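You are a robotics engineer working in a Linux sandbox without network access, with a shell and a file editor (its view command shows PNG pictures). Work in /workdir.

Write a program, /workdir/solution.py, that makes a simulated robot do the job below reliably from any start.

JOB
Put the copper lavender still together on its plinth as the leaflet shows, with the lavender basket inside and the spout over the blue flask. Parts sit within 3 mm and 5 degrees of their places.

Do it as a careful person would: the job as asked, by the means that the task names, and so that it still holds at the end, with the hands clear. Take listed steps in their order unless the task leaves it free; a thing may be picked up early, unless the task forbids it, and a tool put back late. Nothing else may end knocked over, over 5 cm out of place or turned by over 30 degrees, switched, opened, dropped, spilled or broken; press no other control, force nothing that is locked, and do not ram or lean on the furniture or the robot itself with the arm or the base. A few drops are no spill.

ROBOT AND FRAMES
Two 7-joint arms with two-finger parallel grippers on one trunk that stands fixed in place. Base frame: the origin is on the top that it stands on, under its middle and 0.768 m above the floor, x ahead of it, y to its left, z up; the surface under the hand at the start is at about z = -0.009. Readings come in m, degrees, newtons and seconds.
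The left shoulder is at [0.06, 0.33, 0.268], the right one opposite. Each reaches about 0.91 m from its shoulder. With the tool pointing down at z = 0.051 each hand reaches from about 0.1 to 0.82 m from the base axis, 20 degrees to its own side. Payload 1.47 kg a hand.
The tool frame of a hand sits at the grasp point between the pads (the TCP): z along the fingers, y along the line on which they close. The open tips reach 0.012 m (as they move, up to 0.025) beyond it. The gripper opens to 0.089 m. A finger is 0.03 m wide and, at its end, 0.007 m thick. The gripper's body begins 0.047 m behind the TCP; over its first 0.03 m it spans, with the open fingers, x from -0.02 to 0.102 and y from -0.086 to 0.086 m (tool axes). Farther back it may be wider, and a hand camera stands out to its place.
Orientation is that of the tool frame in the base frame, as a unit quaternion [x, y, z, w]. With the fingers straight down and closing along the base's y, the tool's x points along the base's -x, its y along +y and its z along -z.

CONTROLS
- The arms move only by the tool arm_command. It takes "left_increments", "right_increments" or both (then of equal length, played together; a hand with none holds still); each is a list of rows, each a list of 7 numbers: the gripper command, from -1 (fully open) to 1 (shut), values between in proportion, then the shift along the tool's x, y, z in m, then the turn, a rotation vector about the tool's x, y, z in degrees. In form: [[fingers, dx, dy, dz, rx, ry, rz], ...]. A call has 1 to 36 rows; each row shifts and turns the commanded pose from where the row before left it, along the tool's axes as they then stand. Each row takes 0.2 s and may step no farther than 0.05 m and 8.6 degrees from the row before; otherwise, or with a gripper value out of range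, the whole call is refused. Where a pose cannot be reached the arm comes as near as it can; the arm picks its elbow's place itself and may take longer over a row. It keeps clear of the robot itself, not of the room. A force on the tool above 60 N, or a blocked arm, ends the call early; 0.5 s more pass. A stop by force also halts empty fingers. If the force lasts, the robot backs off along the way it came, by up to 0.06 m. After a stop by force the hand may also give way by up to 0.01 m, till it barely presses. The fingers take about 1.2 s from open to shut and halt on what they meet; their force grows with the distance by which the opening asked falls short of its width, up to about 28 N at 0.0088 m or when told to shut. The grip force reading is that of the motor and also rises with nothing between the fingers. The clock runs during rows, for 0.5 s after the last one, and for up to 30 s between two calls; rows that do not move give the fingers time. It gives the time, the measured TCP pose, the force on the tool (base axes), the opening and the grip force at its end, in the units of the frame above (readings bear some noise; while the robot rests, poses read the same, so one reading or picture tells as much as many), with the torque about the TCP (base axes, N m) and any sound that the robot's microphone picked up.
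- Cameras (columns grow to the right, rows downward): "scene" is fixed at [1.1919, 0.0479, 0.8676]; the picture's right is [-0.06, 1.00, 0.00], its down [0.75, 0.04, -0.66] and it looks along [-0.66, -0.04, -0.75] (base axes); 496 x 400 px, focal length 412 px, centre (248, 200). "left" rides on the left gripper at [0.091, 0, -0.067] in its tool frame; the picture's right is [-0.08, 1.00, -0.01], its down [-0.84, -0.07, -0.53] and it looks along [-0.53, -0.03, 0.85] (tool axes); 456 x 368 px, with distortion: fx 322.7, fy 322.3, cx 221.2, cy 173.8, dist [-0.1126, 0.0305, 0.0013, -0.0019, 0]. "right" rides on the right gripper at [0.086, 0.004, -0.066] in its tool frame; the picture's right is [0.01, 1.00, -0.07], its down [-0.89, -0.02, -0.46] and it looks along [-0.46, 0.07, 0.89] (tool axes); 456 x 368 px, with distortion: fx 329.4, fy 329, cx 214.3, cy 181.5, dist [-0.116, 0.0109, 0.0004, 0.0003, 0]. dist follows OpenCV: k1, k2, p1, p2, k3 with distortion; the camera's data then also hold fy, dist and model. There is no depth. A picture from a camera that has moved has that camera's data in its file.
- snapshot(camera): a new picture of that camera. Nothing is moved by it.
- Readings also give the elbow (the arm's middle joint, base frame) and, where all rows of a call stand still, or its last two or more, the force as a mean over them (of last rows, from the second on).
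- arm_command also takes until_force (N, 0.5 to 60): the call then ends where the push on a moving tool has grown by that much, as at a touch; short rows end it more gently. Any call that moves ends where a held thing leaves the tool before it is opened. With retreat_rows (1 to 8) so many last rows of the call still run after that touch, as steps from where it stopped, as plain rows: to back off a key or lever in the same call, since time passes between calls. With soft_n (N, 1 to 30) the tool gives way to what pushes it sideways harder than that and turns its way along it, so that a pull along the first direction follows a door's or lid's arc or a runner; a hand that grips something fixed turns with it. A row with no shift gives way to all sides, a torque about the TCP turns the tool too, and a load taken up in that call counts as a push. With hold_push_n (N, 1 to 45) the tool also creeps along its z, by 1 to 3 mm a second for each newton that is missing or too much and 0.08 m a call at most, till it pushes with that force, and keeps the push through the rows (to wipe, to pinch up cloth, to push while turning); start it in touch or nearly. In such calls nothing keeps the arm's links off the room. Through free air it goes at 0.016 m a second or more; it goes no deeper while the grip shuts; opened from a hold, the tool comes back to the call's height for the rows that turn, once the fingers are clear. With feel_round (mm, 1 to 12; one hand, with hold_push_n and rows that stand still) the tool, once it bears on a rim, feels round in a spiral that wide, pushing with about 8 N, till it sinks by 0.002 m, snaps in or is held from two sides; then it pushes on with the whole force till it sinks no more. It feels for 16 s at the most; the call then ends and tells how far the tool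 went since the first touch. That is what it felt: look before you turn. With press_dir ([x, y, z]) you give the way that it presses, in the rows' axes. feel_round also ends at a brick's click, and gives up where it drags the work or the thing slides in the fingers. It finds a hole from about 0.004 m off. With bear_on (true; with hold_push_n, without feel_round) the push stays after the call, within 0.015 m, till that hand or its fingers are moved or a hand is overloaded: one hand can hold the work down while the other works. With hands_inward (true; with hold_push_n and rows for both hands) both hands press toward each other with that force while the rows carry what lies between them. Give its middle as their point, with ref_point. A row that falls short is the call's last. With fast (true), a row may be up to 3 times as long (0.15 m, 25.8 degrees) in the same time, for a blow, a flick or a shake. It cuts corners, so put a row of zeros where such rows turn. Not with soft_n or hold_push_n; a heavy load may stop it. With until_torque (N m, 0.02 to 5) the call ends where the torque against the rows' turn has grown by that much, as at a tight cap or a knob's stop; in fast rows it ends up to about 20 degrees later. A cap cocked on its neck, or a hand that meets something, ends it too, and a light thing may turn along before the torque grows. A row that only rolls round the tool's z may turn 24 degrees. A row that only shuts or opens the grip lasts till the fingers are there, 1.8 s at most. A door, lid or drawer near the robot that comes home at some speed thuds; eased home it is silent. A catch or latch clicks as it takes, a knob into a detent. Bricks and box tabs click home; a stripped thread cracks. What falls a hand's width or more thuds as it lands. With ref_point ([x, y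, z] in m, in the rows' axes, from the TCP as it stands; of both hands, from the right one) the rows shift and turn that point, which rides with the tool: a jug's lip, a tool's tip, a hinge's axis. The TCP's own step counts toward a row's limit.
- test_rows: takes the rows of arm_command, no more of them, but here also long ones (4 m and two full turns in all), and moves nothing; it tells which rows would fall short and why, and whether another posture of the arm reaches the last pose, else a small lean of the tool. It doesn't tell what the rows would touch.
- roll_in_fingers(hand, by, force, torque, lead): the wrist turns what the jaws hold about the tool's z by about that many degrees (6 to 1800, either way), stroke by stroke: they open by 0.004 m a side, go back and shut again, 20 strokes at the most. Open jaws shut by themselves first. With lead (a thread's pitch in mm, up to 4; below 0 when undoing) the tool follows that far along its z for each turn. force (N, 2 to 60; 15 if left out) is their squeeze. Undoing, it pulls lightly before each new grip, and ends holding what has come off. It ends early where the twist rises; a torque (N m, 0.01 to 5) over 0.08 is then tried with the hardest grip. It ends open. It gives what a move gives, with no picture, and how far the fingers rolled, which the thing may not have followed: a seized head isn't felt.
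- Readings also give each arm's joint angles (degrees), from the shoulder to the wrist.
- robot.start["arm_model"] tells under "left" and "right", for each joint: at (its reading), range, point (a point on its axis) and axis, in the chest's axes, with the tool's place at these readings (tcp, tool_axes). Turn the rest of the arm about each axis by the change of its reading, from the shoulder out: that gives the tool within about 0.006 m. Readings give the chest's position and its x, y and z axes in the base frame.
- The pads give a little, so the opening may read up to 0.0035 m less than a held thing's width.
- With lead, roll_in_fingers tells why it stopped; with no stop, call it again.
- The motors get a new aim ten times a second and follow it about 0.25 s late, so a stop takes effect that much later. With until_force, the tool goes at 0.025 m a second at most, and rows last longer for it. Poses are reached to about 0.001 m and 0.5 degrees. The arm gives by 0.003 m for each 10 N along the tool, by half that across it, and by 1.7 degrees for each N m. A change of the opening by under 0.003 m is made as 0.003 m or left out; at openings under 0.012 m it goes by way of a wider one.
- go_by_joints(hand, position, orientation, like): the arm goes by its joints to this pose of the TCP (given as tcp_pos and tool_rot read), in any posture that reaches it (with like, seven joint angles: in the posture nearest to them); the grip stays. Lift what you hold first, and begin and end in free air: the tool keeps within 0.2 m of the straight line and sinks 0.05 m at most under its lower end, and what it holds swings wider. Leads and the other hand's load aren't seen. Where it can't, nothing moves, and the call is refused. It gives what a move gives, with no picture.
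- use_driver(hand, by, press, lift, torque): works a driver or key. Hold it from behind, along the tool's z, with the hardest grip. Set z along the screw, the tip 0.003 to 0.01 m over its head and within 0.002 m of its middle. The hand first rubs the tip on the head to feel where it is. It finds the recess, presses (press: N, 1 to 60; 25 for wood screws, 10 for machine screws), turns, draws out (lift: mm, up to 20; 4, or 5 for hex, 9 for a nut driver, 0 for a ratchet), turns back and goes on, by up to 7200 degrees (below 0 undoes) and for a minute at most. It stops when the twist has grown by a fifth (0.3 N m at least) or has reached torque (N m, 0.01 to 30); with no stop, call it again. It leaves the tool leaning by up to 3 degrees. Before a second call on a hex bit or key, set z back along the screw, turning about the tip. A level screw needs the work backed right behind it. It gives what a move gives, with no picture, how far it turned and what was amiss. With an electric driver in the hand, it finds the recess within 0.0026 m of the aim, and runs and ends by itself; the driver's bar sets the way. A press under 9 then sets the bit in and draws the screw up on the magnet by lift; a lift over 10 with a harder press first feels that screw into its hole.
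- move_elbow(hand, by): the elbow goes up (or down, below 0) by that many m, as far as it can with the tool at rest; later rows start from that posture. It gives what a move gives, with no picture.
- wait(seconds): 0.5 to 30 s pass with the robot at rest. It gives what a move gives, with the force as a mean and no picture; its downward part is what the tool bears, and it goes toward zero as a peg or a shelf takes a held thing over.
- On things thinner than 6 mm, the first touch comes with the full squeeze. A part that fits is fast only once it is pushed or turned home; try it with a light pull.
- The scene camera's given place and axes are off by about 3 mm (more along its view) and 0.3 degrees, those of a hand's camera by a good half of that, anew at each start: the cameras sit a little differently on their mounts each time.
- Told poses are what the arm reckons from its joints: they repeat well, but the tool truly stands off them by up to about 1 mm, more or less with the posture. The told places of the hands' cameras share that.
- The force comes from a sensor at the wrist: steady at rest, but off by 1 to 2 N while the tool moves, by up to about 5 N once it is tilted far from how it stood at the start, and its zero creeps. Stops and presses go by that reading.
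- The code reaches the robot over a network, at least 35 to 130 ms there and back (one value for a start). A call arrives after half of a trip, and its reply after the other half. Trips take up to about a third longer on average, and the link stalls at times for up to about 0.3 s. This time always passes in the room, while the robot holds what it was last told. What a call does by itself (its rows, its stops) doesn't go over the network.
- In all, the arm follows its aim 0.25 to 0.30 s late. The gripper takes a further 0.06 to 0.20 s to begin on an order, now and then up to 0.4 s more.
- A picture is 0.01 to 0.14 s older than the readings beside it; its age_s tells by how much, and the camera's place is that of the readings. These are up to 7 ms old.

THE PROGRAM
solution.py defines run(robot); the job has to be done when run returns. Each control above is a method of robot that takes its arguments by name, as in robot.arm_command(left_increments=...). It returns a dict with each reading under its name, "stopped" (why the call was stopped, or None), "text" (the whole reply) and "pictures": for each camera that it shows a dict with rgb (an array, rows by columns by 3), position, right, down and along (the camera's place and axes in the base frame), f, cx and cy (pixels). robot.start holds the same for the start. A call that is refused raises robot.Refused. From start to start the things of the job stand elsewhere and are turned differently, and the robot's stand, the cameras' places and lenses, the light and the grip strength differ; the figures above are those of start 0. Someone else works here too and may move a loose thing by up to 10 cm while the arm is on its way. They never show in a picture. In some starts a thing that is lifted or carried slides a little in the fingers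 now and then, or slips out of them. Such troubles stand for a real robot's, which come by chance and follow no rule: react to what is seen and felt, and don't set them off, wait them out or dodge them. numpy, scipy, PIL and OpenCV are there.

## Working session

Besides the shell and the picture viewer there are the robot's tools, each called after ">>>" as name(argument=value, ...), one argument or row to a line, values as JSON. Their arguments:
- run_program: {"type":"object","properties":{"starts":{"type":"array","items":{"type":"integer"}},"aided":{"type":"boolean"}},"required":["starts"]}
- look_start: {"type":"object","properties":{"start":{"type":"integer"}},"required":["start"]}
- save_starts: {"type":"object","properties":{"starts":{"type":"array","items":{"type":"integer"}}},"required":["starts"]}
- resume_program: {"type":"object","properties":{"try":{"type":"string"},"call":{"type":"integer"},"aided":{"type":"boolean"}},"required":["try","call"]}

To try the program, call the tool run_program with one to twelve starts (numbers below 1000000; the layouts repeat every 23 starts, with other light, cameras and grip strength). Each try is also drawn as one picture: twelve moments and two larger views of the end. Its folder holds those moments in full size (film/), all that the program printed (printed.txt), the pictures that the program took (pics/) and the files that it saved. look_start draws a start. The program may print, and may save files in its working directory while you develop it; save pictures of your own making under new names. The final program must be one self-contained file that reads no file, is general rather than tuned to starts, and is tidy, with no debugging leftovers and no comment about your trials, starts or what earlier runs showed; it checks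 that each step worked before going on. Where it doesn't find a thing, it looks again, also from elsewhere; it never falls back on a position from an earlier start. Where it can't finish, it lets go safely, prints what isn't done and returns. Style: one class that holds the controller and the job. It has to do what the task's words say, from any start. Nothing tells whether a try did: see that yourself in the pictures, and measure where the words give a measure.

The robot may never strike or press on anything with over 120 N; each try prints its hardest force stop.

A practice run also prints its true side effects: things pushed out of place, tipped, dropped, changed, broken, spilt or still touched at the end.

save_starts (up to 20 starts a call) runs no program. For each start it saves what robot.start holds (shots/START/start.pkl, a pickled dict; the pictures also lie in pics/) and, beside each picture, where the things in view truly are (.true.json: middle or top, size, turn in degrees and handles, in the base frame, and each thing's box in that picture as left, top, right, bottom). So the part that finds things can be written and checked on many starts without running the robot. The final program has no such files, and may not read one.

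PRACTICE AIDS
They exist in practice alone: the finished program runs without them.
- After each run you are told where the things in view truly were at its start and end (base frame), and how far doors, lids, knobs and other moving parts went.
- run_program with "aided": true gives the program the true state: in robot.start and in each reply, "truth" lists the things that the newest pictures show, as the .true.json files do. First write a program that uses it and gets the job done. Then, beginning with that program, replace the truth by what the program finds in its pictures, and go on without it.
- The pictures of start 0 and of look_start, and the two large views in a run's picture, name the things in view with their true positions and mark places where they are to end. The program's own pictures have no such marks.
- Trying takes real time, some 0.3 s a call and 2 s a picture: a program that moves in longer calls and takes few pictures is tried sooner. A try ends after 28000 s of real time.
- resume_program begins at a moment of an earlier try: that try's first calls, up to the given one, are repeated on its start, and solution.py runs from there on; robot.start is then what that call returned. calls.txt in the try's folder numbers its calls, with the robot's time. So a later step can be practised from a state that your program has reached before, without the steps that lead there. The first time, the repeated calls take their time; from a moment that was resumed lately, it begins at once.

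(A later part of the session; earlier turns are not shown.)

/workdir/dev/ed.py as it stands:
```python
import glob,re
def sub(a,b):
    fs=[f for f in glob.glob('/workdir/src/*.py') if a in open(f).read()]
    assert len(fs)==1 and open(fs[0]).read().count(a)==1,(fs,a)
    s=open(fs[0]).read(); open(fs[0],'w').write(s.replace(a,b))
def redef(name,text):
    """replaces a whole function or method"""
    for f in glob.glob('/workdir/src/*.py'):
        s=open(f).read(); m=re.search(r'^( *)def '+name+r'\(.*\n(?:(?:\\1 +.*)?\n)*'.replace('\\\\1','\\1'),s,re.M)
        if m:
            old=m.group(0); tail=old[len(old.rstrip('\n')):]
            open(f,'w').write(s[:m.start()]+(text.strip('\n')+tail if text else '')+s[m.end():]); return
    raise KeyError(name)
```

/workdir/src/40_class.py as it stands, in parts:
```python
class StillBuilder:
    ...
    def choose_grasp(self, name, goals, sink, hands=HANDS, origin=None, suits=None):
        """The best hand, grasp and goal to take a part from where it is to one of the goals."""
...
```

```bash
cd /workdir && cat src/40_class.py
```

```text
class StillBuilder:
    """Drives the robot and does the job."""

    def __init__(self, robot):
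        self.robot = robot
        self.reading = robot.start
        chest = frame(self.reading["chest position"], np.array(self.reading["chest axes"]).T)
        self.arms = {hand: arm_from(robot.start["arm_model"][hand], chest, hand) for hand in HANDS}
        self.trunk = np.array(MAST + [(*arm.shoulder[:2], height, 0.07) for arm in self.arms.values()
                                      for height in np.arange(0, 0.3, 0.04)])
        self.fingers = dict.fromkeys(HANDS, -1.0)
        self.mount_fix = {camera: np.eye(4) for camera in (*HANDS, "scene")}
        self.mounts = {}
        self.casts = dict.fromkeys(self.mount_fix, np.array([0, -0.1, 4.8]))
        self.scale = np.ones(2)
        self.poses = {}
        self.last_seen = {}
        self.decoys = []
        self.placed = []
        self.set_down = set()
        self.moves = Counter()
        self.shunned = []
        self.chance = np.random.default_rng(0)
        self.doubted = np.eye(4)
        self.shaken = False
        self.held = None

    # ------------------------------------------------------------ controller

    def tool(self, hand):
        return frame(self.reading[hand + "_tcp_pos"],
                     Rotation.from_quat(self.reading[hand + "_tool_rot"]).as_matrix())

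    def opening(self, hand):
        return self.reading[hand + "_gripper_width"]

    def joints(self, hand):
        return unflipped(np.array(self.reading[hand + "_joint angles"]))

    def wrench(self, hand):
        return np.r_[self.reading[hand + "_contact_force"], self.reading[hand + "_moment"]]

    def send(self, hand, rows, **options):
        """Plays rows of shifts and turns; tells whether they were stopped or fell short."""
        rows = [[self.fingers[hand], *map(float, row)] for row in rows]
        for first in range(0, len(rows), 36):
            self.note(self.robot.arm_command(**{hand + "_increments": rows[first:first + 36]}, **options))
            if self.reading["stopped"] or "out of reach" in self.reading["text"]:
                return True
        return False

    def note(self, reading):
        """Takes in a reading, listening for falls and feeling whether the load is still there."""
        self.reading, held = reading, self.held
        self.shaken |= "thud" in reading["text"]
        if held and ("left the tool" in (reading["stopped"] or "")
                     or self.opening(held.hand) < 0.4 * held.width):
            self.poses[held.name] = self.tool(held.hand) @ held.grip
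            self.lose(held.name)
            self.held, self.shaken = None, True
            raise Mishap(f"the {held.name} slipped out of the fingers")

    def drive(self, hand, tools, pace=0.04, **options):
        """Takes the tool through the poses, at most pace a row; tells whether it ended early."""
        rows, here = [], self.tool(hand)
        for there in tools:
            shift = there[:3, 3] - here[:3, 3]
            rotvec = Rotation.from_matrix(here[:3, :3].T @ there[:3, :3]).as_rotvec(degrees=True)
            count = int(max(np.linalg.norm(shift) / pace, np.linalg.norm(rotvec) / 8.4)) + 1
            for k in range(count):
                axes = here[:3, :3] @ Rotation.from_rotvec(rotvec * k / count, degrees=True).as_matrix()
                rows.append(np.r_[shift @ axes, rotvec] / count)
            here = there
        return self.send(hand, rows, **options)

    def rest(self, hand):
        """Stands still for a moment and gives the mean force and torque."""
        self.send(hand, np.zeros((2, 6)))
        return self.wrench(hand)

    def set_fingers(self, hand, opening):
        self.fingers[hand] = float(np.clip(1 - 2 * opening / FULL_OPENING, -1, 1))

    def settle_at(self, hand, tool):
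        """Trims the tool onto a pose close by."""
        for _ in range(4):
            here = self.tool(hand)
            if np.linalg.norm((here - tool)[:3, 3]) < 0.3 * MM and angle_between(here, tool) < 0.25:
                return
            self.drive(hand, [tool], pace=0.01)

    def go_by_joints(self, hand, tool):
        """Leaves the way to a pose high above the work to the robot."""
        with suppress(self.robot.Refused):
            self.note(self.robot.go_by_joints(
                hand=hand, position=tool[:3, 3].tolist(),
                orientation=Rotation.from_matrix(tool[:3, :3]).as_quat().tolist(),
                like=solve(self.arms[hand], [tool])[0][0].tolist()))

    def travel(self, hand, tool):
        """Takes a hand through free air to a pose, clear of all that is known."""
        for attempt in range(3):
            if attempt:
                self.swing_over(hand, tool if attempt == 1 else parking(hand))
            self.drive(hand, self.route(hand, tool), pace=0.049)
            if self.arrived(hand, tool):
                return self.lift_elbow(hand)
            if "force" in (self.reading["stopped"] or ""):
                self.shaken = True
                break
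        self.shunned.append((hand, tool))
        raise Mishap(f"the {hand} hand did not get to its pose")

    def swing_over(self, hand, tool):
        """Takes a hand up and across to above a pose, into the posture that the plans count on."""
        arm = self.arms[hand]
        height = ABOVE_ALL + (0.12 if self.held and self.held.hand == hand else 0)
        up = self.raised(hand, self.tool(hand), self.joints(hand), height)[0]
        over = self.raised(hand, tool, solve(arm, [tool])[0][0], height)[0]
        self.drive(hand, self.route(hand, up) if self.poses else [up])
        if min(self.tool(hand)[2, 3], over[2, 3]) > height - 0.03 or not self.poses:
            self.go_by_joints(hand, over)

    def lift_elbow(self, hand):
        arm = self.arms[hand]
        planned = forward(arm, solve(arm, [self.tool(hand)])[0])[1][0, 3]
        if planned[2] - self.reading[hand + "_elbow"][2] > 0.01:
            with suppress(self.robot.Refused):
                self.note(self.robot.move_elbow(hand=hand, by=0.3))

    def bad_record(self, hand, tools):
        """A cost for poses like those at which this hand has already failed."""
        cost = np.zeros(len(tools))
        for failed in (tool for culprit, tool in self.shunned if culprit == hand):
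            cost += 4 * ((np.linalg.norm(tools[:, :3, 3] - failed[:3, 3], axis=1) < 0.1)
                         & (np.sum(tools[:, :3, :3] * failed[:3, :3], (1, 2)) > 2.7))
        return cost

    def arrived(self, hand, tool):
        here = self.tool(hand)
        return np.linalg.norm((here - tool)[:3, 3]) < 4 * MM and angle_between(here, tool) < 2

    def park(self, hand):
        if not self.arrived(hand, parking(hand)):
            self.travel(hand, parking(hand))
            if abs(self.reading[hand + "_joint angles"][2]) > 15:
                self.go_by_joints(hand, parking(hand))

    def snapshot(self, camera):
        return self.make_view(camera, self.robot.snapshot(camera=camera)["pictures"][camera])

    # ------------------------------------------------------------ planning

    def points_of(self, name, pose):
        return moved(pose @ self.size_of(name), SKINS[name][0])

    def on_station(self, place):
        """The upright pose at a place given in the station's nominal mm."""
        return self.poses["station"] @ frame(moved(self.size_of("station"), place))

    def resting(self, name, attitude, spots):
        """The poses of a thing that is turned that way and rests on each of the spots."""
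        foot = [*self.middle(name, attitude)[:2], self.points_of(name, attitude)[:, 2].min()]
        poses = np.tile(attitude, (len(spots), 1, 1))
        poses[:, :3, 3] = np.reshape(spots, (-1, 3)) - foot
        return poses

    def table_height(self):
        return self.on_station(BOARD.low)[2, 3]

    def in_station(self, points):
        return moved(inverse(self.poses["station"] @ self.size_of("station")), points)

    def intrusion(self, tools):
        """How deep each pose takes a hand into the space round the board, where other things stand."""
        reach = 0.1 if self.held else 0.02
        corners = np.array([(0, 0.05, reach), (0, -0.05, reach), (0.12, 0, -0.05), (0, 0, -0.12),
                            (0, 0, -0.25)])
        points = corners @ tools[:, :3, :3].transpose(0, 2, 1) + tools[:, None, :3, 3]
        tallest = np.interp(beyond(BOARD, self.in_station(points)), (35, 60, 120), (0, 0.19, 0.28))
        return np.maximum(tallest - points[..., 2] + [0, 0, 0, 0.05, 0.06], 0).max(1)

    def surroundings(self, hand, without=None, alone=False):
        """What a hand has to keep clear of: the things as points and the robot as balls.

        With alone, the other arm is taken to be parked.
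        """
        skipped = (without, self.held and self.held.name)
        points = np.vstack([self.points_of(name, pose) for name, pose in self.poses.items()
                            if name not in skipped])
        other = other_hand(hand)
        tool = parking(other) if alone else self.tool(other)
        joints = solve(self.arms[other], [tool])[0] if alone else self.joints(other)
        balls = np.vstack([self.trunk, arm_balls(self.arms[other], joints)[0] + [0, 0, 0, ARMS_APART],
                           [*moved(tool, (0.02, 0, -0.07)), 0.11 + ARMS_APART]])
        return SimpleNamespace(tree=cKDTree(points), balls=balls)

    def gaps(self, hand, tools, joints, opening, around, load=None, far=0.04):
        """For each pose, how far the hand, its load and the arm are from anything, up to far."""
        tools = np.asarray(tools)
        points = hand_skin(round(opening / MM))
        if load is not None:
            points = np.vstack([points, load])
        points = points @ tools[:, :3, :3].transpose(0, 2, 1) + tools[:, None, :3, 3]
        links = arm_balls(self.arms[hand], joints)
        centres, radii = links[..., :3], links[..., 3]
        link_gaps = around.tree.query(centres, distance_upper_bound=0.16)[0] - radii
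        return np.min(np.broadcast_arrays(
            far, around.tree.query(points, distance_upper_bound=far)[0].min(1),
            points[..., 2].min(1) - self.table_height(),
            ball_gap(points[:, ::5], around.balls).min(1) / 2,
            link_gaps[:, :4].min(1) + 0.03, link_gaps[:, 4:].min(1) / 2,
            (ball_gap(centres, around.balls) - radii)[:, 8:].min(1) / 2), axis=0)

    def raised(self, hand, tool, joints, height, aside=(0, 0)):
        """The pose and joints nearest to these with the TCP at least that high, and so far aside."""
        if tool[2, 3] >= height and not any(aside):
            return tool, joints
        arm, shift = self.arms[hand], np.r_[aside, max(height - tool[2, 3], 0)]
        inward = unit((arm.shoulder - tool[:3, 3]) * [1, 1, 0])
        tools = [frame(shift + inward * pull) @ tool for pull in sorted(np.arange(-0.2, 0.3, 0.02), key=abs)]
        solved, reached = solve(arm, tools, joints)
        best = np.argmin(np.where(reached, strain(solved) + 0.3 * np.arange(len(tools)), np.inf))
        return (tools[best], solved[best]) if reached[best] else (tool, joints)

    def leg(self, hand, start, end):
        """Poses a row apart between two (pose, joints), on a straight line if the arm can."""
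        arm, (here, first), (there, last) = self.arms[hand], start, end
        pace, spin = (0.03, 7.0) if self.held else (0.042, 8.0)
        curve_poses = forward(arm, np.linspace(first, last, 9))[0]
        turned = sum(map(angle_between, curve_poses, curve_poses[1:]))
        count = int(max(np.linalg.norm((there - here)[:3, 3]) / pace, turned / spin)) + 1
        joints = np.linspace(first, last, count + 1)[1:]
        tools = forward(arm, joints)[0]
        tools[-1] = there
        straight = tools.copy()
        straight[:, :3, 3] = np.linspace(here[:3, 3], there[:3, 3], count + 1)[1:]
        solved, reached = solve(arm, straight, joints)
        return (straight, solved) if reached.all() else (tools, joints)

    def ways(self, hand, start, end):
        """Poses and joints along ways between two (pose, joints): low ones first, then detours."""
        ends = np.array([start[0], end[0]])
        lowest = ends[:, 2, 3].min()
        shapes = [(height, (0, 0), (0, 0)) for height in np.arange(lowest, lowest + 0.45, 0.035)]
        for height in np.linspace(lowest, 0.5, 90):
            backwards = -ends[:, :2, 2] * np.clip(height - ends[:, 2:3, 3], 0, 0.3)
            slanted, scattered = self.chance.integers(2, size=(2, 2, 1))
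            shapes.append((height, *self.chance.normal(slanted * backwards, scattered * 0.06)))
        for height, first, last in shapes:
            stops = [start, self.raised(hand, *start, height, first), self.raised(hand, *end, height, last), end]
            legs = [self.leg(hand, a, b) for a, b in zip(stops, stops[1:]) if a[0] is not b[0]]
            yield [np.concatenate([[origin], *column]) for origin, column in zip(start, zip(*legs))]

    def clearance(self, hand):
        """A function that gives the gaps at rows of poses and joints, for a hand as it is now."""
        around, load = self.surroundings(hand), None
        opening = max(self.opening(hand), (1 - self.fingers[hand]) * FULL_OPENING / 2)
        if self.held and self.held.hand == hand:
            load = self.points_of(self.held.name, self.held.grip)[::3]
        return lambda tools, joints: self.gaps(hand, tools, joints, opening, around, load, 0.025)

    def route(self, hand, tool):
        """The poses along the lowest clear way to a pose; none if there is no such way."""
        (joints,), (reached,) = solve(self.arms[hand], [tool])
        if not reached:
            return []
        gaps_at, ends = self.clearance(hand), np.array([self.tool(hand), tool])
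        end_gaps = gaps_at(ends, [self.joints(hand), joints])

        def room(tools, postures):
            """The gap at each pose as a share of the gap wanted, which is less near a tight end."""
            from_ends = np.linalg.norm(tools[:, None, :3, 3] - ends[:, :3, 3], axis=2)
            wanted = np.clip(np.min(0.8 * end_gaps + 0.12 * from_ends, 1), 0.002, 0.022)
            granted = np.max(self.intrusion(ends) * (from_ends < 0.2), 1) + 0.02
            gaps = gaps_at(tools, postures)
            return np.minimum(gaps / wanted, 1) - 3 * (self.intrusion(tools) - granted).clip(0, 0.12), gaps

        best = (0.35, [])
        for count, way in enumerate(self.ways(hand, (ends[0], self.joints(hand)), (tool, joints))):
            shares, gaps = room(*way)
            tight = np.flatnonzero(gaps[:-1] + gaps[1:] < 0.045)
            if shares.min() > best[0] and len(tight):
                between = [np.concatenate(np.linspace(row[tight], row[tight + 1], 5)[1:-1]) for row in way]
                shares = np.r_[shares, room(*between)[0]]
            best = max(best, (shares.min(), way[0][1:]), key=lambda option: option[0])
            if best[0] > 0.995 - 0.0025 * count:
                break
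        return best[1]

    def way_out(self, hand):
        """The poses by which a load leaves its spot: straight up, or backwards from under something."""
        tool, gaps_at = self.tool(hand), self.clearance(hand)
        clear = lifted(tool, 8 * MM)
        ways = [np.linspace(clear, end, 9)[1:] for end in (lifted(clear, APPROACH), backed(clear, APPROACH))]
        up, back = (gaps_at(way, solve(self.arms[hand], way)[0]).min() for way in ways)
        return [clear, ways[1][-1]] if up < 6 * MM and back > up + MM else [lifted(tool, 0.03)]

    def stances(self, hand, target, distance, slant, unlike, along):
        """Costs, tool poses, joints and eyes of the ways in which a hand can look at a point."""
        ways = grid(np.arange(0, 360, 20), slant + np.array([-30, -15, 0, 15, 30]), (1, 1.25, 1.6, 2.1))
        dip = np.degrees(np.arccos(self.mounts[hand][2, 2]))
        tools = np.array([hand_attitude(heading, tip - dip) for heading, tip, _ in ways])
        cameras = tools @ self.mounts[hand]
        sights = cameras[:, :3, 2]
        eyes = target - distance * ways[:, 2:] * sights
        tools[:, :3, 3] = eyes - cameras[:, :3, 3]
        joints, reached = solve(self.arms[hand], tools)
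        cost = (strain(joints) + np.abs(ways[:, 1] - slant) / 25 + 4 * ways[:, 2]
                + np.abs(joints - self.joints(hand)).max(1) / 150 + self.bad_record(hand, tools)
                + 40 * self.intrusion(tools)
                + 1.5 * (not self.arrived(other_hand(hand), parking(other_hand(hand)))))
        for view in unlike:
            likeness = sights @ unit(target - view.pose[:3, 3])
            cost += np.maximum(45 - np.degrees(np.arccos(likeness.clip(-1, 1))), 0) / 8
        if along is not None:
            cost += 8 * np.linalg.norm(sights[:, None] - unit(np.array(along)), axis=2).min(1)
        return [(cost[k], hand, tools[k], joints[k], eyes[k])
                for k in np.flatnonzero(reached & (tools[:, 2, 3] > 0.15))]

    def look(self, target, distance, slant, hands=HANDS, unlike=(), along=None):
        """A picture of a point from a hand, about slant degrees off the vertical.

        It is taken from another side than the views in unlike and, if along is given, as
        nearly along one of those directions as can be.
        """
        options = [way for hand in hands for way in self.stances(hand, target, distance, slant, unlike, along)]
        around = {hand: self.surroundings(hand, alone=not self.held) for hand in hands}
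        best = (np.inf, None, None)
        for cost, hand, tool, joints, eye in sorted(options, key=lambda option: option[0]):
            if cost > best[0]:
                break
            sight = np.linspace(eye, target + 0.075 * unit(eye - target), 12)
            cost += 8 * (around[hand].tree.query(sight)[0].min() < 0.01)
            if cost < best[0] and self.gaps(hand, [tool], joints, FULL_OPENING, around[hand])[0] > 0.025:
                best = (cost, hand, tool)
        _, hand, tool = best
        if not hand:
            raise Mishap("no place was found to look from")
        if not self.held:
            self.park(other_hand(hand))
        if abs(self.reading[hand + "_joint angles"][2]) > TWISTED:
            self.park(hand)
        self.set_fingers(hand, FULL_OPENING)
        self.travel(hand, tool)
        self.rest(hand)
        return self.snapshot(hand)

    def grasps_of(self, name):
        """All grasps of a part: the tool's pose in the part's frame, the widths and a cost."""
        wide, high = self.scale * MM
        for family in PARTS[name].grips:
            width = family.width * np.linalg.norm(family.askew[:3, 1] * [wide, wide, high])
            opening = min(width + family.spare * MM, FULL_OPENING)
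            boxes = hand_boxes(opening)
            leans = np.r_[0:25:5, 30:family.lean + 1:10, family.lean]
            leans = np.unique(np.outer(leans[leans <= family.lean], (-1, 1)))
            for yaw, lean, side in grid(family.yaws, leans, (-1, 1) if family.at[1] else (1,)):
                sine, cosine = np.sin(np.radians(lean)), np.cos(np.radians(lean))
                lacking = family.floor - (family.height - family.depth * cosine - 15.5 * abs(sine))
                aside = np.clip(lacking / max(abs(sine), 1e-6), 0, 8) * np.sign(lean)
                height = family.height + max(lacking - abs(aside * sine), 0)
                tool = (frame((family.at[0] * wide, 0, height * high)) @ family.askew @ hand_attitude(yaw, lean)
                        @ frame((-aside * MM, side * family.at[1] * wide,
                                 family.depth * MM - finger_tip(width))))
                own = self.points_of(name, inverse(tool))[::4, None]
                if not np.any(np.all((own > boxes[:, 0] - 2 * MM) & (own < boxes[:, 1] + 2 * MM), 2)):
                    yield SimpleNamespace(tool=tool, width=width, wide=opening,
                                          cost=family.cost + abs(lean) / 15 + abs(aside) / 6)

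    def choose_grasp(self, name, goals, sink, hands=HANDS, origin=None, suits=None):
        """The best hand, grasp and goal to take a part from where it is to one of the goals."""
        grasps = list(filter(suits, self.grasps_of(name)))
        offsets = np.array([grasp.tool for grasp in grasps])
        picks = (self.poses[name] if origin is None else origin) @ offsets
        puts = np.reshape(goals, (-1, 4, 4)) @ offsets[:, None]
        options = []
        for hand in hands:
            cost = (np.array([grasp.cost for grasp in grasps]) + 12 * self.intrusion(picks)
                    + self.reach_cost(hand, picks) + self.reach_cost(hand, lifted(picks, 0.03))
                    + 0.3 * self.reach_cost(hand, backed(picks, APPROACH)) + self.bad_record(hand, picks))
            usable = np.flatnonzero(np.isfinite(cost))
            if len(usable) and len(goals):
                cost = (cost[usable, None] + self.reach_cost(hand, puts[usable])
                        + self.reach_cost(hand, lifted(puts[usable], sink + HOVER)))
                options += [(cost[i, k], hand, usable[i], k) for i, k in np.argwhere(np.isfinite(cost))]
        around = {hand: self.surroundings(hand, without=name, alone=True) for hand in hands}
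        known = {}

        def crowding(hand, tool, opening):
            key = (hand, round(opening, 3), *tool[:3].round(3).flat)
            if key not in known:
                tools = [backed(tool, distance) for distance in (2 * MM, 0.03, APPROACH)]
                gap = self.gaps(hand, tools, solve(self.arms[hand], tools)[0], opening,
                                around[hand], far=0.02)
                known[key] = np.sum(0.02 / gap - 1) / 1.5 if gap.min() > 2.5 * MM else np.inf
            return known[key]

        best = SimpleNamespace(cost=np.inf)
        for cost, hand, i, k in sorted(options):
            if cost > best.cost or len(known) > (250 if best.cost < np.inf else 2500):
                break
            cost += crowding(hand, picks[i], grasps[i].wide)
            if cost < best.cost:
                cost += crowding(hand, puts[i, k], grasps[i].width + RELEASE)
            if cost < best.cost:
                best = SimpleNamespace(cost=cost, name=name, hand=hand, grasp=grasps[i], goal=goals[k],
                                       sink=sink, then=None)
        return best

    def reach_cost(self, hand, tools):
        """The arm's strain at each of an array of poses; infinite where it does not reach."""
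        flat = tools.reshape(-1, 4, 4)
        _, first, back = np.unique(flat.round(4) + 0.0, axis=0, return_index=True, return_inverse=True)
        joints, reached = solve(self.arms[hand], flat[first])
        return np.where(reached, strain(joints) / 2, np.inf)[back].reshape(tools.shape[:-2])

    def free_spots(self, name, away_from=None):
        """A few handy spots on the board with room to set a part down."""
        spots = self.ground(grid(np.arange(-380, 381, 20), np.arange(-160, 71, 20), [0]))
        things = np.vstack([self.points_of(other, pose) for other, pose in self.poses.items() if other != name])
        standing = things[things[:, 2] > self.poses["station"][2, 3] + 5 * MM]
        own = self.points_of(name, self.poses[name]) - self.middle(name, self.poses[name])
        room = cKDTree(standing[:, :2]).query(spots[:, :2])[0] - np.hypot(*own[:, :2].T).max()
        if away_from:
            room[np.linalg.norm(spots[:, :2] - self.poses[away_from][:2, 3], axis=1) < NEIGHBOURHOOD] = 0
        cost = (np.linalg.norm(spots - self.place_of(name)[:3, 3], axis=1) - 4 * room.clip(max=0.06)
                + 0.5 * np.linalg.norm(spots - self.poses[name][:3, 3], axis=1))
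        chosen = []
        for k in np.argsort(cost):
            if room[k] > 0.015 and all(np.linalg.norm(spots[k] - spot) > 0.09 for spot in chosen):
                chosen.append(spots[k])
        return chosen[:8]

    def plan_aside(self, name, away_from=None):
        """A move that sets a part down on the board, as nearly upright as one grasp allows.

        A part that has to stay on its side is turned with its top towards the robot.
        """
        if name == "pipe":
            return self.choose_grasp(name, [self.on_station(PIPE_REST)], PARTS[name].sink * MM)
        pose, spots = self.poses[name], self.free_spots(name, away_from)
        spin = turn("z", -np.degrees(np.arctan2(pose[2, 1], pose[2, 0])))
        for tilt in (0, 12, 25, 50 if tilt_of(pose) > 125 else tilt_of(pose)):
            yaws = range(0, 360, 30) if tilt <= 50 else (-30, 0, 30)
            goals = [self.resting(name, turn("z", yaw) @ turn("y", -tilt) @ spin, spots) for yaw in yaws]
            plan = self.choose_grasp(name, np.concatenate(goals), 0)
            if plan.cost < np.inf or tilt_of(pose) < tilt + 10:
                break
        return plan

    def plan_clearing(self, name):
        """A move that takes a loose neighbour away from a part that no hand can get at."""
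        distances = {other: np.linalg.norm((pose - self.poses[name])[:2, 3]) for other, pose in self.poses.items()
                     if other in PARTS and other not in (name, "pipe", *self.placed)}
        for other in sorted(distances, key=distances.get):
            if distances[other] < NEIGHBOURHOOD and other in self.poses and self.inspect(other):
                plan = self.plan_aside(other, away_from=name in self.poses and name)
                if plan.cost < np.inf:
                    return plan
        raise Mishap(f"no way was found to take hold of the {name}")

    def plan_handover(self):
        """A move that takes the fallen pipe by its long leg, for the other hand to take it on."""
        plans = []
        for (giver, lean), yaw in product((("left", 50), ("right", -50)), (0, 180)):
            meeting = frame(MEETING) @ turn("x", lean) @ turn("z", yaw)
            plan = self.choose_grasp("pipe", [meeting], 0, [giver], suits=to_pass_on)
            plan.then = self.choose_grasp("pipe", [self.aim_for("pipe")], PARTS["pipe"].sink * MM,
                                          [other_hand(giver)], meeting, to_take_over)
            plan.cost += plan.then.cost
            plans.append(plan)
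        return min(plans, key=lambda plan: plan.cost)

    def plan_laying(self):
        """A move that lays the fallen pipe down where there is room to take it by its long leg."""
        flat, spots = frame(axes=self.levelled("pipe", self.poses["pipe"])[:3, :3]), self.free_spots("pipe")
        goals = np.concatenate([self.resting("pipe", turn("z", yaw) @ flat, spots) for yaw in range(0, 360, 30)])
        handy = [self.choose_grasp("pipe", goals, 0, [hand], frame(MEETING) @ flat, to_pass_on) for hand in HANDS]
        return self.choose_grasp("pipe", [plan.goal for plan in handy if plan.cost < np.inf] or goals, 0)

    def plan_move(self, name):
        """The move that takes a part to its seat or, where that is awkward, somewhere handier."""
        goal = self.aim_for(name)
        goals = [goal @ turn("z", yaw) for yaw in ([0] if name in KEYED else range(0, 360, 15))]
        plan = self.choose_grasp(name, goals, PARTS[name].sink * MM * self.scale[1])
        if plan.cost > 9 or tilt_of(self.poses[name]) > 35:
            aside = self.plan_aside(name)
            if aside.cost < plan.cost + (10 if tilt_of(self.poses[name]) > 35 else -6):
                plan = aside
        if name == "pipe" and plan.cost > 9:
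            plan = min(plan, self.plan_handover(), key=lambda plan: plan.cost)
        return self.plan_laying() if name == "pipe" and plan.cost == np.inf else plan
```

```bash
cd /workdir && cat src/45_job.py src/43_track.py
```

```text
    # ------------------------------------------------------------ handling

    def aim_for(self, name):
        """A part's place, shifted towards where the parts that take it really stand."""
        def mouth(below):
            return moved(self.poses[below] @ self.size_of(below), [0, 0, HEIGHT[below]])

        place, below = self.place_of(name), PARTS[name].on
        if name == "pipe":
            neck, cup = mouth("dome"), mouth("coil")
            yaw = np.degrees(np.arctan2(*(cup - neck)[1::-1]))
            return frame([*(neck + cup)[:2] / 2, place[2, 3]]) @ turn("z", yaw)
        if below != "station":
            place[:2, 3] += 0.5 * (mouth(below)[:2] - place[:2, 3])
        return place

    def last_look(self, name, hand):
        """A part's pose as seen on the way in, unless it or a neighbour has just been moved."""
        self.rest(hand)
        view, pose = self.snapshot(hand), self.poses[name]
        match = self.match(name, [view], pose, doubt_of(0.05 if name == "pipe" else 3, 0.05, 0.01, 0.01),
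                           slack=0.3 * MM if name == "pipe" else 1e-5)
        if match.quality < POOR_MATCH or np.linalg.norm((match.pose - pose)[:3, 3]) > 4 * MM:
            seen_twice, self.doubted = np.linalg.norm((self.doubted - pose)[:3, 3]) < 2 * MM, pose
            if not seen_twice:
                raise Mishap(f"the {name} does not look to be where it was")
            return pose
        if self.notice_moves(view) or self.notice_moves(self.snapshot("scene")):
            raise Mishap("a part is no longer where it was")
        return match.pose

    def take_hold(self, name, hand, grasp, pose):
        """Goes in from close by and closes the fingers on a part; gives the record of the hold."""
        tool = pose @ grasp.tool
        if self.lower(hand, tool, 8, pace=0.005) > 3 * MM:
            self.shunned.append((hand, tool))
            raise Mishap(f"the hand met something on its way to the {name}")
        self.settle_at(hand, tool)
        self.set_fingers(hand, 0)
        self.rest(hand)
        if abs(self.opening(hand) - grasp.width) > 4.5 * MM:
            self.shunned.append((hand, tool))
            self.let_go(hand, grasp.wide)
            raise Mishap(f"the fingers did not close on the {name} as they should")
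        in_seat = np.linalg.norm((pose - self.place_of(name))[:2, 3]) < 0.02
        depth = PARTS[name].sink * MM if in_seat or (name == "pipe" and tilt_of(pose) < 35) else 0
        return SimpleNamespace(name=name, hand=hand, width=self.opening(hand), origin=pose, depth=depth,
                               taken=inverse(grasp.tool), grip=inverse(grasp.tool))

    def pick(self, name, hand, grasp):
        """Takes a part and lifts it clear."""
        self.park(other_hand(hand))
        self.set_fingers(hand, grasp.wide)
        self.travel(hand, backed(self.poses[name] @ grasp.tool, APPROACH))
        self.held = self.take_hold(name, hand, grasp, self.last_look(name, hand))
        way = [lifted(self.tool(hand), self.held.depth + HOVER)] if self.held.depth else self.way_out(hand)
        self.drive(hand, way, pace=0.008)
        self.see_held()

    def hand_over(self, meeting, grasp):
        """Passes the load to the other hand, high above the work."""
        held, taker = self.held, other_hand(self.held.hand)
        self.travel(held.hand, meeting @ inverse(held.grip))
        self.set_fingers(taker, 0.05)
        self.travel(taker, backed(meeting @ grasp.tool, 0.16))
        self.rest(taker)
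        self.see_held([self.snapshot(taker)])
        try:
            self.drive(taker, [backed(self.poses[held.name] @ grasp.tool, APPROACH)], pace=0.02)
            self.held = self.take_hold(held.name, taker, grasp, self.poses[held.name])
            self.held.origin, self.held.depth = self.on_station(PIPE_REST), PARTS["pipe"].sink * MM
            self.let_go(held.hand, 0.04)
        finally:
            free = other_hand(self.held.hand) if self.held else taker
            self.drive(free, [backed(self.tool(free), 0.13)], pace=0.02)
            self.park(free)

    def see_held(self, views=()):
        """Measures how the load sits in the fingers, and gives the hand's picture."""
        held = self.held
        self.rest(held.hand)
        tool, views = self.tool(held.hand), [self.snapshot(held.hand), *views]
        blind = held.name == "pipe" and len(views) == 1
        spread = np.array([0.01, 0.4, 0.01, 0.5, 0.01, 0.3] if blind else [1, 0.4, 1.5, 0.5, 1.5, 0.05])
        axes = np.kron(np.diag([MM, np.radians(1)]), tool[:3, :3]) * spread
        best = None
        for slide, pitch in SLIDES:
            guess = tool @ frame(-slide * MM * tool[2, :3]) @ turn("y", pitch) @ held.grip
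            match = self.match(held.name, views, guess, axes @ axes.T, slack=1e-5)
            if not best or match.quality > best.quality + 0.05:
                best = match
            if best.quality > FAIR_MATCH + 0.1 or blind:
                break
        sag = (tool @ held.taken - best.pose)[2, 3]
        if -6 * MM < sag < 1.5 * MM and len(views) == 1:
            axes[2] *= 0.01
            best = self.match(held.name, views, lifted(best.pose, sag), axes @ axes.T, slack=1e-5)
        held.seen = best.quality > POOR_MATCH
        if held.seen:
            held.grip = inverse(tool) @ best.pose
        self.poses[held.name] = tool @ held.grip
        return views[0]

    def lower(self, hand, tool, force, pace):
        """Feels its way to a pose; gives how far from it the tool is held up."""
        left = np.linalg.norm((self.tool(hand) - tool)[:3, 3])
        for _ in range(5):
            stopped = self.drive(hand, [tool], pace=pace, until_force=force)
            before, left = left, np.linalg.norm((self.tool(hand) - tool)[:3, 3])
            if not stopped or before - left < 0.7 * MM:
                break
        return left

    def put(self, goal, sink):
        """Sets the load down at a goal, which it enters by sink, and lets go once it bears."""
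        held = self.held
        hand, overshoot, leeway = held.hand, 6 * MM, (3.2 if 0 < sink < 8 * MM else 4.5) * MM
        self.travel(hand, lifted(goal, sink + HOVER) @ inverse(held.grip))
        for attempt, nudge in enumerate(NUDGES):
            before, view = held.grip, self.see_held()
            if angle_between(before, held.grip) > 4:
                self.straighten(goal, sink)
                view = self.see_held()
            if attempt in (1, 5) or held.name == "pipe" or not held.seen:
                view = self.see_held(self.side_view())
            self.fit([view], {}, (2.5, 1.5, 1, 0.7), anchors=["station", *self.placed], slack=0.4 * MM)
            tool = frame((np.r_[nudge, 0] * MM - view.slack) * [1, 1, 0]) @ goal @ inverse(held.grip)
            self.settle_at(hand, lifted(tool, sink + 5 * MM))
            above = lifted(tool, min(sink + 5 * MM, 8 * MM))
            if (self.lower(hand, above, 5, pace=0.003) < 2 * MM
                    and self.lower(hand, lifted(tool, -overshoot), 5, pace=0.002) < overshoot + leeway):
                self.poses[held.name] = self.tool(hand) @ held.grip
                self.set_down.add(held.name)
                self.let_go(hand, held.width + RELEASE)
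                return
            self.drive(hand, [lifted(tool, sink + HOVER)], pace=0.008)
        raise Mishap(f"the {held.name} did not go down into its seat")

    def straighten(self, goal, sink):
        """Turns the hand to make up for a load that has turned in it, if there is room for that."""
        held = self.held
        tools = [backed(goal @ inverse(held.grip), 3 * MM)]
        joints, (reached,) = solve(self.arms[held.hand], tools)
        gap = self.gaps(held.hand, tools, joints, held.width + RELEASE, self.surroundings(held.hand))[0]
        if not reached or gap < 2 * MM:
            raise Mishap(f"the {held.name} has turned in the fingers")
        self.travel(held.hand, lifted(goal, sink + HOVER) @ inverse(held.grip))

    def side_view(self):
        """A picture of the load from the free hand, if that finds a place to look from."""
        tool, free = self.tool(self.held.hand), other_hand(self.held.hand)
        target = self.middle(self.held.name, tool @ self.held.grip) - 0.01 * UP
        views = []
        try:
            views.append(self.look(target, 0.26, 30, [free],
                                   along=[side * tool[:3, 1] - 0.5 * UP for side in (-1, 1)]))
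        except Mishap:
            if not self.held:
                raise
        self.park(free)
        return views

    def let_go(self, hand, opening):
        if self.held and self.held.hand == hand:
            self.held = None
        self.set_fingers(hand, opening)
        self.rest(hand)
        self.drive(hand, [backed(self.tool(hand), 0.05)], pace=0.012)

    def recover(self):
        """Puts back what is held and draws the hands back from whatever they are near."""
        try:
            if self.held:
                self.put(self.held.origin, self.held.depth)
        except Mishap:
            if self.held:
                name, hand = self.held.name, self.held.hand
                self.held, self.shaken = None, True
                self.lose(name)
                self.lower(hand, lifted(self.tool(hand), -self.tool(hand)[2, 3]), 5, pace=0.004)
                self.let_go(hand, self.opening(hand) + RELEASE)
        self.note(self.robot.wait(seconds=1.5))
        for hand in HANDS:
            tool = backed(self.tool(hand), 0.04)
            if tool[2, 3] < 0.3 and solve(self.arms[hand], [tool], self.joints(hand))[1][0]:
                self.drive(hand, [tool], pace=0.012)

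    # ------------------------------------------------------------ the job

    def advance(self, name):
        """One step with the next part: ticks it off if it is in place, else moves it on."""
        self.locate(name)
        if self.sits_well(name):
            self.placed.append(name)
            return
        later = list(PARTS)[list(PARTS).index(name) + 1:]
        on_top = [other for other in later if other in self.placed and name != "flask"
                  and (other == "pipe" or PARTS[other].place[0] == PARTS[name].place[0])]
        for other in [other for other in self.last_seen if other not in self.poses]:
            self.seek(other, widely=False)
        if on_top:
            name = on_top[-1]
            self.placed.remove(name)
        plan = self.plan_aside(name) if on_top else self.plan_move(name)
        if plan.cost == np.inf:
            plan = self.plan_clearing(name)
        self.pick(plan.name, plan.hand, plan.grasp)
        if plan.then:
            self.hand_over(plan.goal, plan.then.grasp)
            plan = plan.then
        self.put(plan.goal, plan.sink)
        self.moves[plan.name] += 1

    def build(self):
        """Puts the parts on in the leaflet's order until all are seen to be in place."""
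        self.survey()
        steps = Counter()
        while len(self.placed) < len(PARTS) or self.shaken:
            name = next((name for name in PARTS if name not in self.placed), "last check")
            steps[name] += 1
            if steps[name] > 12:
                raise Mishap(f"too many tries were needed for the {name}")
            try:
                if self.shaken and self.placed:
                    self.check_still()
                else:
                    self.advance(name)
                    self.shaken = len(self.placed) == len(PARTS)
            except Mishap as mishap:
                print(f"Trying again: {mishap}.")
                self.recover()

    def work(self):
        try:
            self.build()
        except (Mishap, self.robot.Refused) as trouble:
            missing = ", ".join(name for name in PARTS if name not in self.placed) or "the last check"
            print(f"Giving up: {trouble}. Not done: {missing}.")
            self.recover()
        for hand in HANDS if self.poses else ():
            try:
                self.park(hand)
            except Mishap as mishap:
                print(f"Not parked: {mishap}.")


def run(robot):
    StillBuilder(robot).work()
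    # ------------------------------------------------------------ keeping track

    def find_station(self, views):
        """Finds the board with the plinth, looking from above as well if need be."""
        for hand in (*HANDS, None):
            self.scale, self.mount_fix = np.ones(2), {camera: np.eye(4) for camera in self.mount_fix}
            guess = (self.spot_station(views), doubt_of(15, 6, 0.01, 3))
            self.poses = self.fit(views, {"station": guess}, (8, 5, 3, 2, 1.5, 1), calibrate=True)
            if self.agreement("station", views, self.poses["station"]).mean() > POOR_MATCH:
                return
            if hand:
                above = frame((0.55, 0, 0.42)) @ hand_attitude(180, -30)
                self.go_by_joints(hand, above)
                views.append(self.snapshot(hand))
                self.go_by_joints(hand, parking(hand))
        self.poses = {}
        raise Mishap("the plinth was not found")

    def sweep(self):
        """Pictures of the whole board from above."""
        views = []
        for side in (-1, 1):
            for x, y in ((380, 30), (330, -150), (120, -110)):
                with suppress(Mishap):
                    views.append(self.look(self.on_station((side * x, y, 0))[:3, 3], 0.4, 5))
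        for hand in HANDS:
            self.park(hand)
        return views + [self.snapshot("scene")]

    def survey(self):
        """Finds everything, and measures the kit's size and how the cameras sit."""
        views = [self.make_view(*shown) for shown in self.robot.start["pictures"].items()]
        for hand in HANDS:
            self.swing_over(hand, parking(hand))
            self.mounts[hand] = inverse(self.tool(hand)) @ self.snapshot(hand).told
        views.append(self.snapshot("scene"))
        self.find_station(views)
        self.learn_colours(views)
        self.take_stock(views, ["leaflet"])
        views = self.sweep()
        self.calibrate(views, ["station"])
        self.learn_colours(views)
        self.take_stock(views, SEARCH_ORDER)
        for hand in HANDS:
            close = []
            for x, slant in ((-20, 0), (-60, 30), (0, 45)):
                with suppress(Mishap):
                    close.append(self.look(self.on_station((x, 0, 40))[:3, 3], 0.25, slant, [hand], close))
            views += close
        self.calibrate(views, ["station"])
        self.calibrate(views, [name for name in self.poses if name != "leaflet"], (1.5, 1, 0.7, 0.6))

    def calibrate(self, views, names, spreads=(6, 4, 2.5, 1.5, 1, 0.7)):
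        guesses = {name: (self.poses[name], doubt_of(4, 4, 2 if name in PARTS else 0.01, 1)) for name in names}
        self.poses.update(self.fit(views, guesses, spreads, calibrate=True))

    def lose(self, name):
        self.set_down.discard(name)
        if name in self.poses:
            self.last_seen[name] = self.middle(name, self.poses.pop(name))

    def take_stock(self, views, names, near=None):
        for name in names:
            self.lose(name)
        for name in names:
            match = self.search(name, views, near)
            if match.quality > POOR_MATCH:
                self.poses[name] = match.pose

    def notice_moves(self, view):
        """Notes the parts that a picture no longer shows in their places; tells whether there are any."""
        gone = []
        for name in PARTS:
            if name in self.poses and COVERED_BY.get(name) not in self.placed:
                inner, paints, _ = probes(name)
                points = moved(self.poses[name] @ self.size_of(name), inner)
                others = {other: pose for other, pose in self.poses.items() if other != name}
                shown = self.unhidden(view, points, others)
                if (shown.mean() > 0.6 and self.paint_at(view, points[None, shown], paints[shown])[0] < 0.12
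                        and self.agreement(name, [view], self.poses[name], spread=2).mean() < POOR_MATCH):
                    gone.append(name)
        for name in gone:
            if name in self.placed:
                self.shaken = True
            else:
                self.lose(name)
        return any(name not in self.placed for name in gone)

    def seek(self, name, widely):
        """Looks for a part about where it was last seen and then, if widely, everywhere."""
        if name in self.last_seen:
            near = self.ground(self.in_station([self.last_seen[name]]))[0]
            views = [self.look(near, 0.36, 5)]
            views.append(self.look(near, 0.36, 35, unlike=views))
            self.take_stock(views, [name], near)
            del self.last_seen[name]
        if widely and name not in self.poses:
            self.take_stock(self.sweep(), [other for other in SEARCH_ORDER if other not in self.placed])

    def close_views(self, name):
        """Pictures of a part from close by and from the sides that show its pose best."""
        pose = self.poses[name]
        target = self.middle(name, pose)
        if name == "coil":
            views = [self.look(target, 0.2, 15, along=[pose[:3, :3] @ (-0.3, -0.13, -1)])]
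            if name not in self.set_down:
                views.append(self.look(target, 0.2, 15, along=[pose[:3, :3] @ (0.3, 0.13, -1)]))
                pose = self.match(name, views, pose, doubt_of(4, 1, 2, 1), spin=True).pose
            if angle_between(pose, self.poses[name]) > 30:
                views.append(self.look(target, 0.2, 15, along=[pose[:3, :3] @ (-0.3, -0.13, -1)]))
        else:
            views = [self.look(target, 0.2, 5 if target[2] < 0.08 else 25)]
        broadside = [side * pose[:3, 1] - UP for side in (-1, 1)] if name == "pipe" else None
        for slant in (45, 35) if name in KEYED else (45,):
            views.append(self.look(target, 0.2, slant, unlike=views, along=broadside))
        return views

    def levelled(self, name, pose):
        """The nearest pose in which a part stands, or the pipe lies, flat on the board or the table."""
        axis = pose[:3, 1 if name == "pipe" else 2]
        righting = unit(np.cross(axis * np.copysign(1, axis[2]), UP)) * np.arccos(min(abs(axis[2]), 1))
        attitude = turn_about(np.zeros(3), righting) @ frame(axes=pose[:3, :3])
        spot = self.ground(self.in_station([self.middle(name, pose)]))
        spot[:, 2] = min(spot[0, 2], self.poses["station"][2, 3])
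        return self.resting(name, attitude, spot)[0]

    def inspect(self, name):
        """Measures a part's pose from close by; tells whether it is there."""
        views, pose = self.close_views(name), self.poses[name]
        options = dict(anchors=["station"], slack=0.5 * MM)
        spin = name != "coil" or name not in self.set_down
        match = self.match(name, views, pose, doubt_of(4, 3, 6, 6 if spin else 0.05), spin, **options)
        as_left = name in self.set_down and not self.differs(name, match.pose, 4 * MM, 6)
        if match.quality < (FAINT_MATCH if as_left else FAIR_MATCH):
            other = self.search(name, views, self.middle(name, pose))
            if other.quality > match.quality + 0.05:
                match = other
            if match.quality < (POOR_MATCH + FAIR_MATCH) / 2:
                self.lose(name)
                return False
        pose, flat = match.pose, self.levelled(name, match.pose)
        if not self.differs(name, flat, *((5 * MM, 9) if name == "pipe" else (3 * MM, 5)), known=pose):
            pose = self.fit(views, {name: (flat, doubt_of(2, 0.2, 0.01, 0.3))}, **options)[name]
        if name not in KEYED:
            pose = pose @ turn("z", np.degrees(np.arctan2(pose[2, 1], pose[2, 0])))
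        self.poses[name] = pose
        self.notice_moves(views[-1])
        return name in self.poses

    def locate(self, name):
        """Finds a part's exact pose, wherever it has got to."""
        self.decoys = []
        for attempt in range(4):
            if attempt > 1 and name in self.last_seen:
                self.decoys.append(self.last_seen.pop(name))
            if name not in self.poses:
                self.seek(name, widely=True)
            if name in self.poses and self.inspect(name):
                return
        raise Mishap(f"the {name} was not found")

    def place_of(self, name):
        return self.on_station(PARTS[name].place)

    def differs(self, name, pose, shift, angle, known=None):
        """Whether a pose is further than that from a part's known pose."""
        known = self.poses[name] if known is None else known
        turned = (angle_between(pose, known) if name in KEYED
                  else np.degrees(np.linalg.norm(pose[:3, 2] - known[:3, 2])))
        return np.linalg.norm(self.middle(name, pose) - self.middle(name, known)) > shift or turned > angle

    def misfit(self, name):
        """How far a part is from its place, as a share of what the job allows.

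        Its seat sets its height, so that only a plainly wrong height counts.
        """
        pose, place = self.poses[name], self.place_of(name)
        shift = np.linalg.norm((self.middle(name, pose) - self.middle(name, place)) * [1, 1, 0.7])
        angle = angle_between(pose, place) if name in KEYED else tilt_of(pose)
        return max(shift / ALLOWED_SHIFT, angle / ALLOWED_ANGLE)

    def sits_well(self, name):
        """Whether a part is in its place with a margin, which shrinks with each try at it."""
        tries = self.moves[name]
        spout_off = abs(yaw_of(inverse(self.place_of(name)) @ self.poses[name])) * (name == "cooling pot")
        return self.misfit(name) < min(0.75 + 0.1 * tries, 1) and spout_off < 1.2 + 0.8 * tries

    def check_still(self):
        """Looks over what has been built from the top down, and strikes off what is out of place."""
        views = []
        for x in (FIRE_X, FLASK_X - 40, 0):
            views.append(self.look(self.on_station((x, 0, 110))[:3, 3], 0.3, 50, unlike=views))
        for name in reversed(PARTS):
            if name not in self.placed or COVERED_BY.get(name) in self.placed:
                continue
            pose = self.poses[name]
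            match = self.match(name, views, pose, doubt_of(2, 1, 2, 0.05 if name == "coil" else 2),
                               name == "cooling pot", anchors=["station"], slack=0.5 * MM)
            if match.quality < FAINT_MATCH or self.differs(name, match.pose, 2.5 * MM, 4):
                if not self.inspect(name) or self.misfit(name) > 1:
                    self.placed.remove(name)
        self.shaken = False
```

```bash
cd /workdir && cat dev/drops.py dev/dig.py dev/build.py
```

```text
# ---- injected drops (practice only)
import os as _os
_rng=np.random.default_rng(int(_os.getcwd().split('start')[-1]))
_DROP=set(_rng.choice(['column','basket','dome','flask','coil'],2,replace=False))|{_rng.choice(['burner','fire ring','boiler','cooling pot']),'pipe'}
_send0=StillBuilder.send
def _send(self,hand,rows,**o):
    if self.held and self.held.name in _DROP and _TAG[-1].startswith('put') and len(rows)>6 and not o:
        _DROP.discard(self.held.name); k=int(_rng.integers(0,4)); op=float(np.clip(1-2*(self.held.width+.012)/FULL_OPENING,-1,1))
        _log('   INJECT',self.held.name,k)
        self.robot.arm_command(**{hand+'_increments':[[1.0 if i<k else op,*map(float,r)] for i,r in enumerate(rows[:k+1])]+[[op,0,0,0,0,0,0]]*3+[[op,*map(float,r)] for r in rows[k+1:k+3]]})
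        r=self.robot.arm_command(**{hand+'_increments':[[1.0,0,0,0,0,0,0]]*2}); r['stopped']='left the tool'; self.note(r)
    return _send0(self,hand,rows,**o)
StillBuilder.send=_send
"""digest of logs: only the unusual lines. usage: dig.py RUNPREFIX [maxlines]"""
import sys,glob,re
for d in sorted(glob.glob(f'/workdir/runs/{sys.argv[1]}*/log.txt'.replace('/*/','/')),key=lambda s:int(re.search(r'start(\d+)',s)[1])):
    print('==',d.split('/')[-2]); seen=set(); out=[]
    for l in open(d):
        l=l.rstrip().replace("'', 'work:', ","").replace("'',",""); l=re.sub(r' +',' ',re.sub(r' cpu[\d.]+','',l)).replace('[ ','[').replace(' ]',']')
        e=re.search(r'err \[([^\]]*)\]',l); y=re.search(r'dyaw (\S+)',l); m=re.search(r'misfit (\S+)',l); c=re.search(r'cost (\S+)',l); q=re.search(r' q (0\.\d+)/(\d+)',l); t=re.search(r'tilt ([\d.]+)/(\d+)',l)
        odd=not re.search(r'\] (inspect|choose_grasp|see_held|lower|survey):',l) or 'LOST' in l or re.search(r"missing \['",l)
        odd=odd or (e and max(abs(float(x)) for x in e[1].split())>2.6) or (y and abs(float(y[1]))>2.6) or (m and float(m[1])>.75) or (c and float(c[1])>8) or (q and float(q[1])<.42) or (t and abs(float(t[1])-float(t[2]))>2.6)
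        w=re.search(r'lower:\w+ (\S+)',l); odd=odd or (w and float(w[1])>8)
        if odd and l not in seen: out.append(l[:175]); seen.add(l)
    n=int(sys.argv[2]) if len(sys.argv)>2 else 14
    print('\n'.join(out if len(out)<=n else out[:n-1]+[f'... {len(out)-n} more']+out[-1:]))
"""build.py [hooks] [RUN:VIEW code]: the last form starts from the logged state of a view and runs code with b"""
import sys,glob,pickle
s=''.join(open(f).read() for f in sorted(glob.glob('/workdir/src/*.py')))
args=sys.argv[1:]
while args:
    a=args.pop(0)
    if ':' not in a: s+=open(f'/workdir/dev/{a}.py').read(); continue
    run,k=a.split(':'); f=open(f'/workdir/runs/{run}/views.pkl','rb')
    R=[pickle.load(f) for _ in range(int(k)+1)]; r=R[-1]
    st={q:r[q] for q in('poses','scale','fix','held','placed')}
    st['mounts']=[(x['camera'],{q:v for q,v in x['pic'].items() if q!='rgb'},x['reading']) for x in R[:2]]
    st['more']=r.get('more',{})
    st['model']=pickle.load(open('/workdir/shots/0/start.pkl','rb'))['arm_model']
    calls=[l.split()[0] for l in open(f'/workdir/runs/{run}/calls.txt') if 'snapshot' in l]
    print('resume at call',calls[int(k)],r['tag'])
    s+=f'''
def run(robot):
    st=_pk.loads({pickle.dumps(st)!r})
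    robot.start.setdefault('arm_model',st['model'])
    b=StillBuilder(robot); b.poses,b.scale,b.mount_fix,b.placed=st['poses'],st['scale'],st['fix'],st['placed']
    b.held=st['held'] and SimpleNamespace(**st['held'])
    for h,p,r in st['mounts']:
        b.reading=r; b.mounts[h]=inverse(b.tool(h))@b.make_view(h,dict(p,rgb=np.zeros((9,9,3)))).told
    b.reading=robot.start
    for h in HANDS: b.set_fingers(h,0 if b.held and b.held.hand==h else b.opening(h))
    vars(b).update(st['more']); b.survey=lambda:None
    {args.pop(0)}
'''
compile(s,'solution.py','exec'); open('/workdir/solution.py','w').write(s); print(len(s.splitlines()),'lines')
```

```bash
cd /workdir/dev && cat > /tmp/e1.py <<'EOF'
from ed import *
sub('''        return self.choose_grasp("pipe", [plan.goal for plan in handy if plan.cost < np.inf] or goals, 0)
''','''        plan = self.choose_grasp("pipe", [plan.goal for plan in handy if plan.cost < np.inf], 0)
        return plan if plan.cost < np.inf else self.choose_grasp("pipe", goals, 0)
''')
EOF
PYTHONPATH=. python3 /tmp/e1.py && cd .. && python3 dev/build.py hooks drops
```

```text
2079 lines
```

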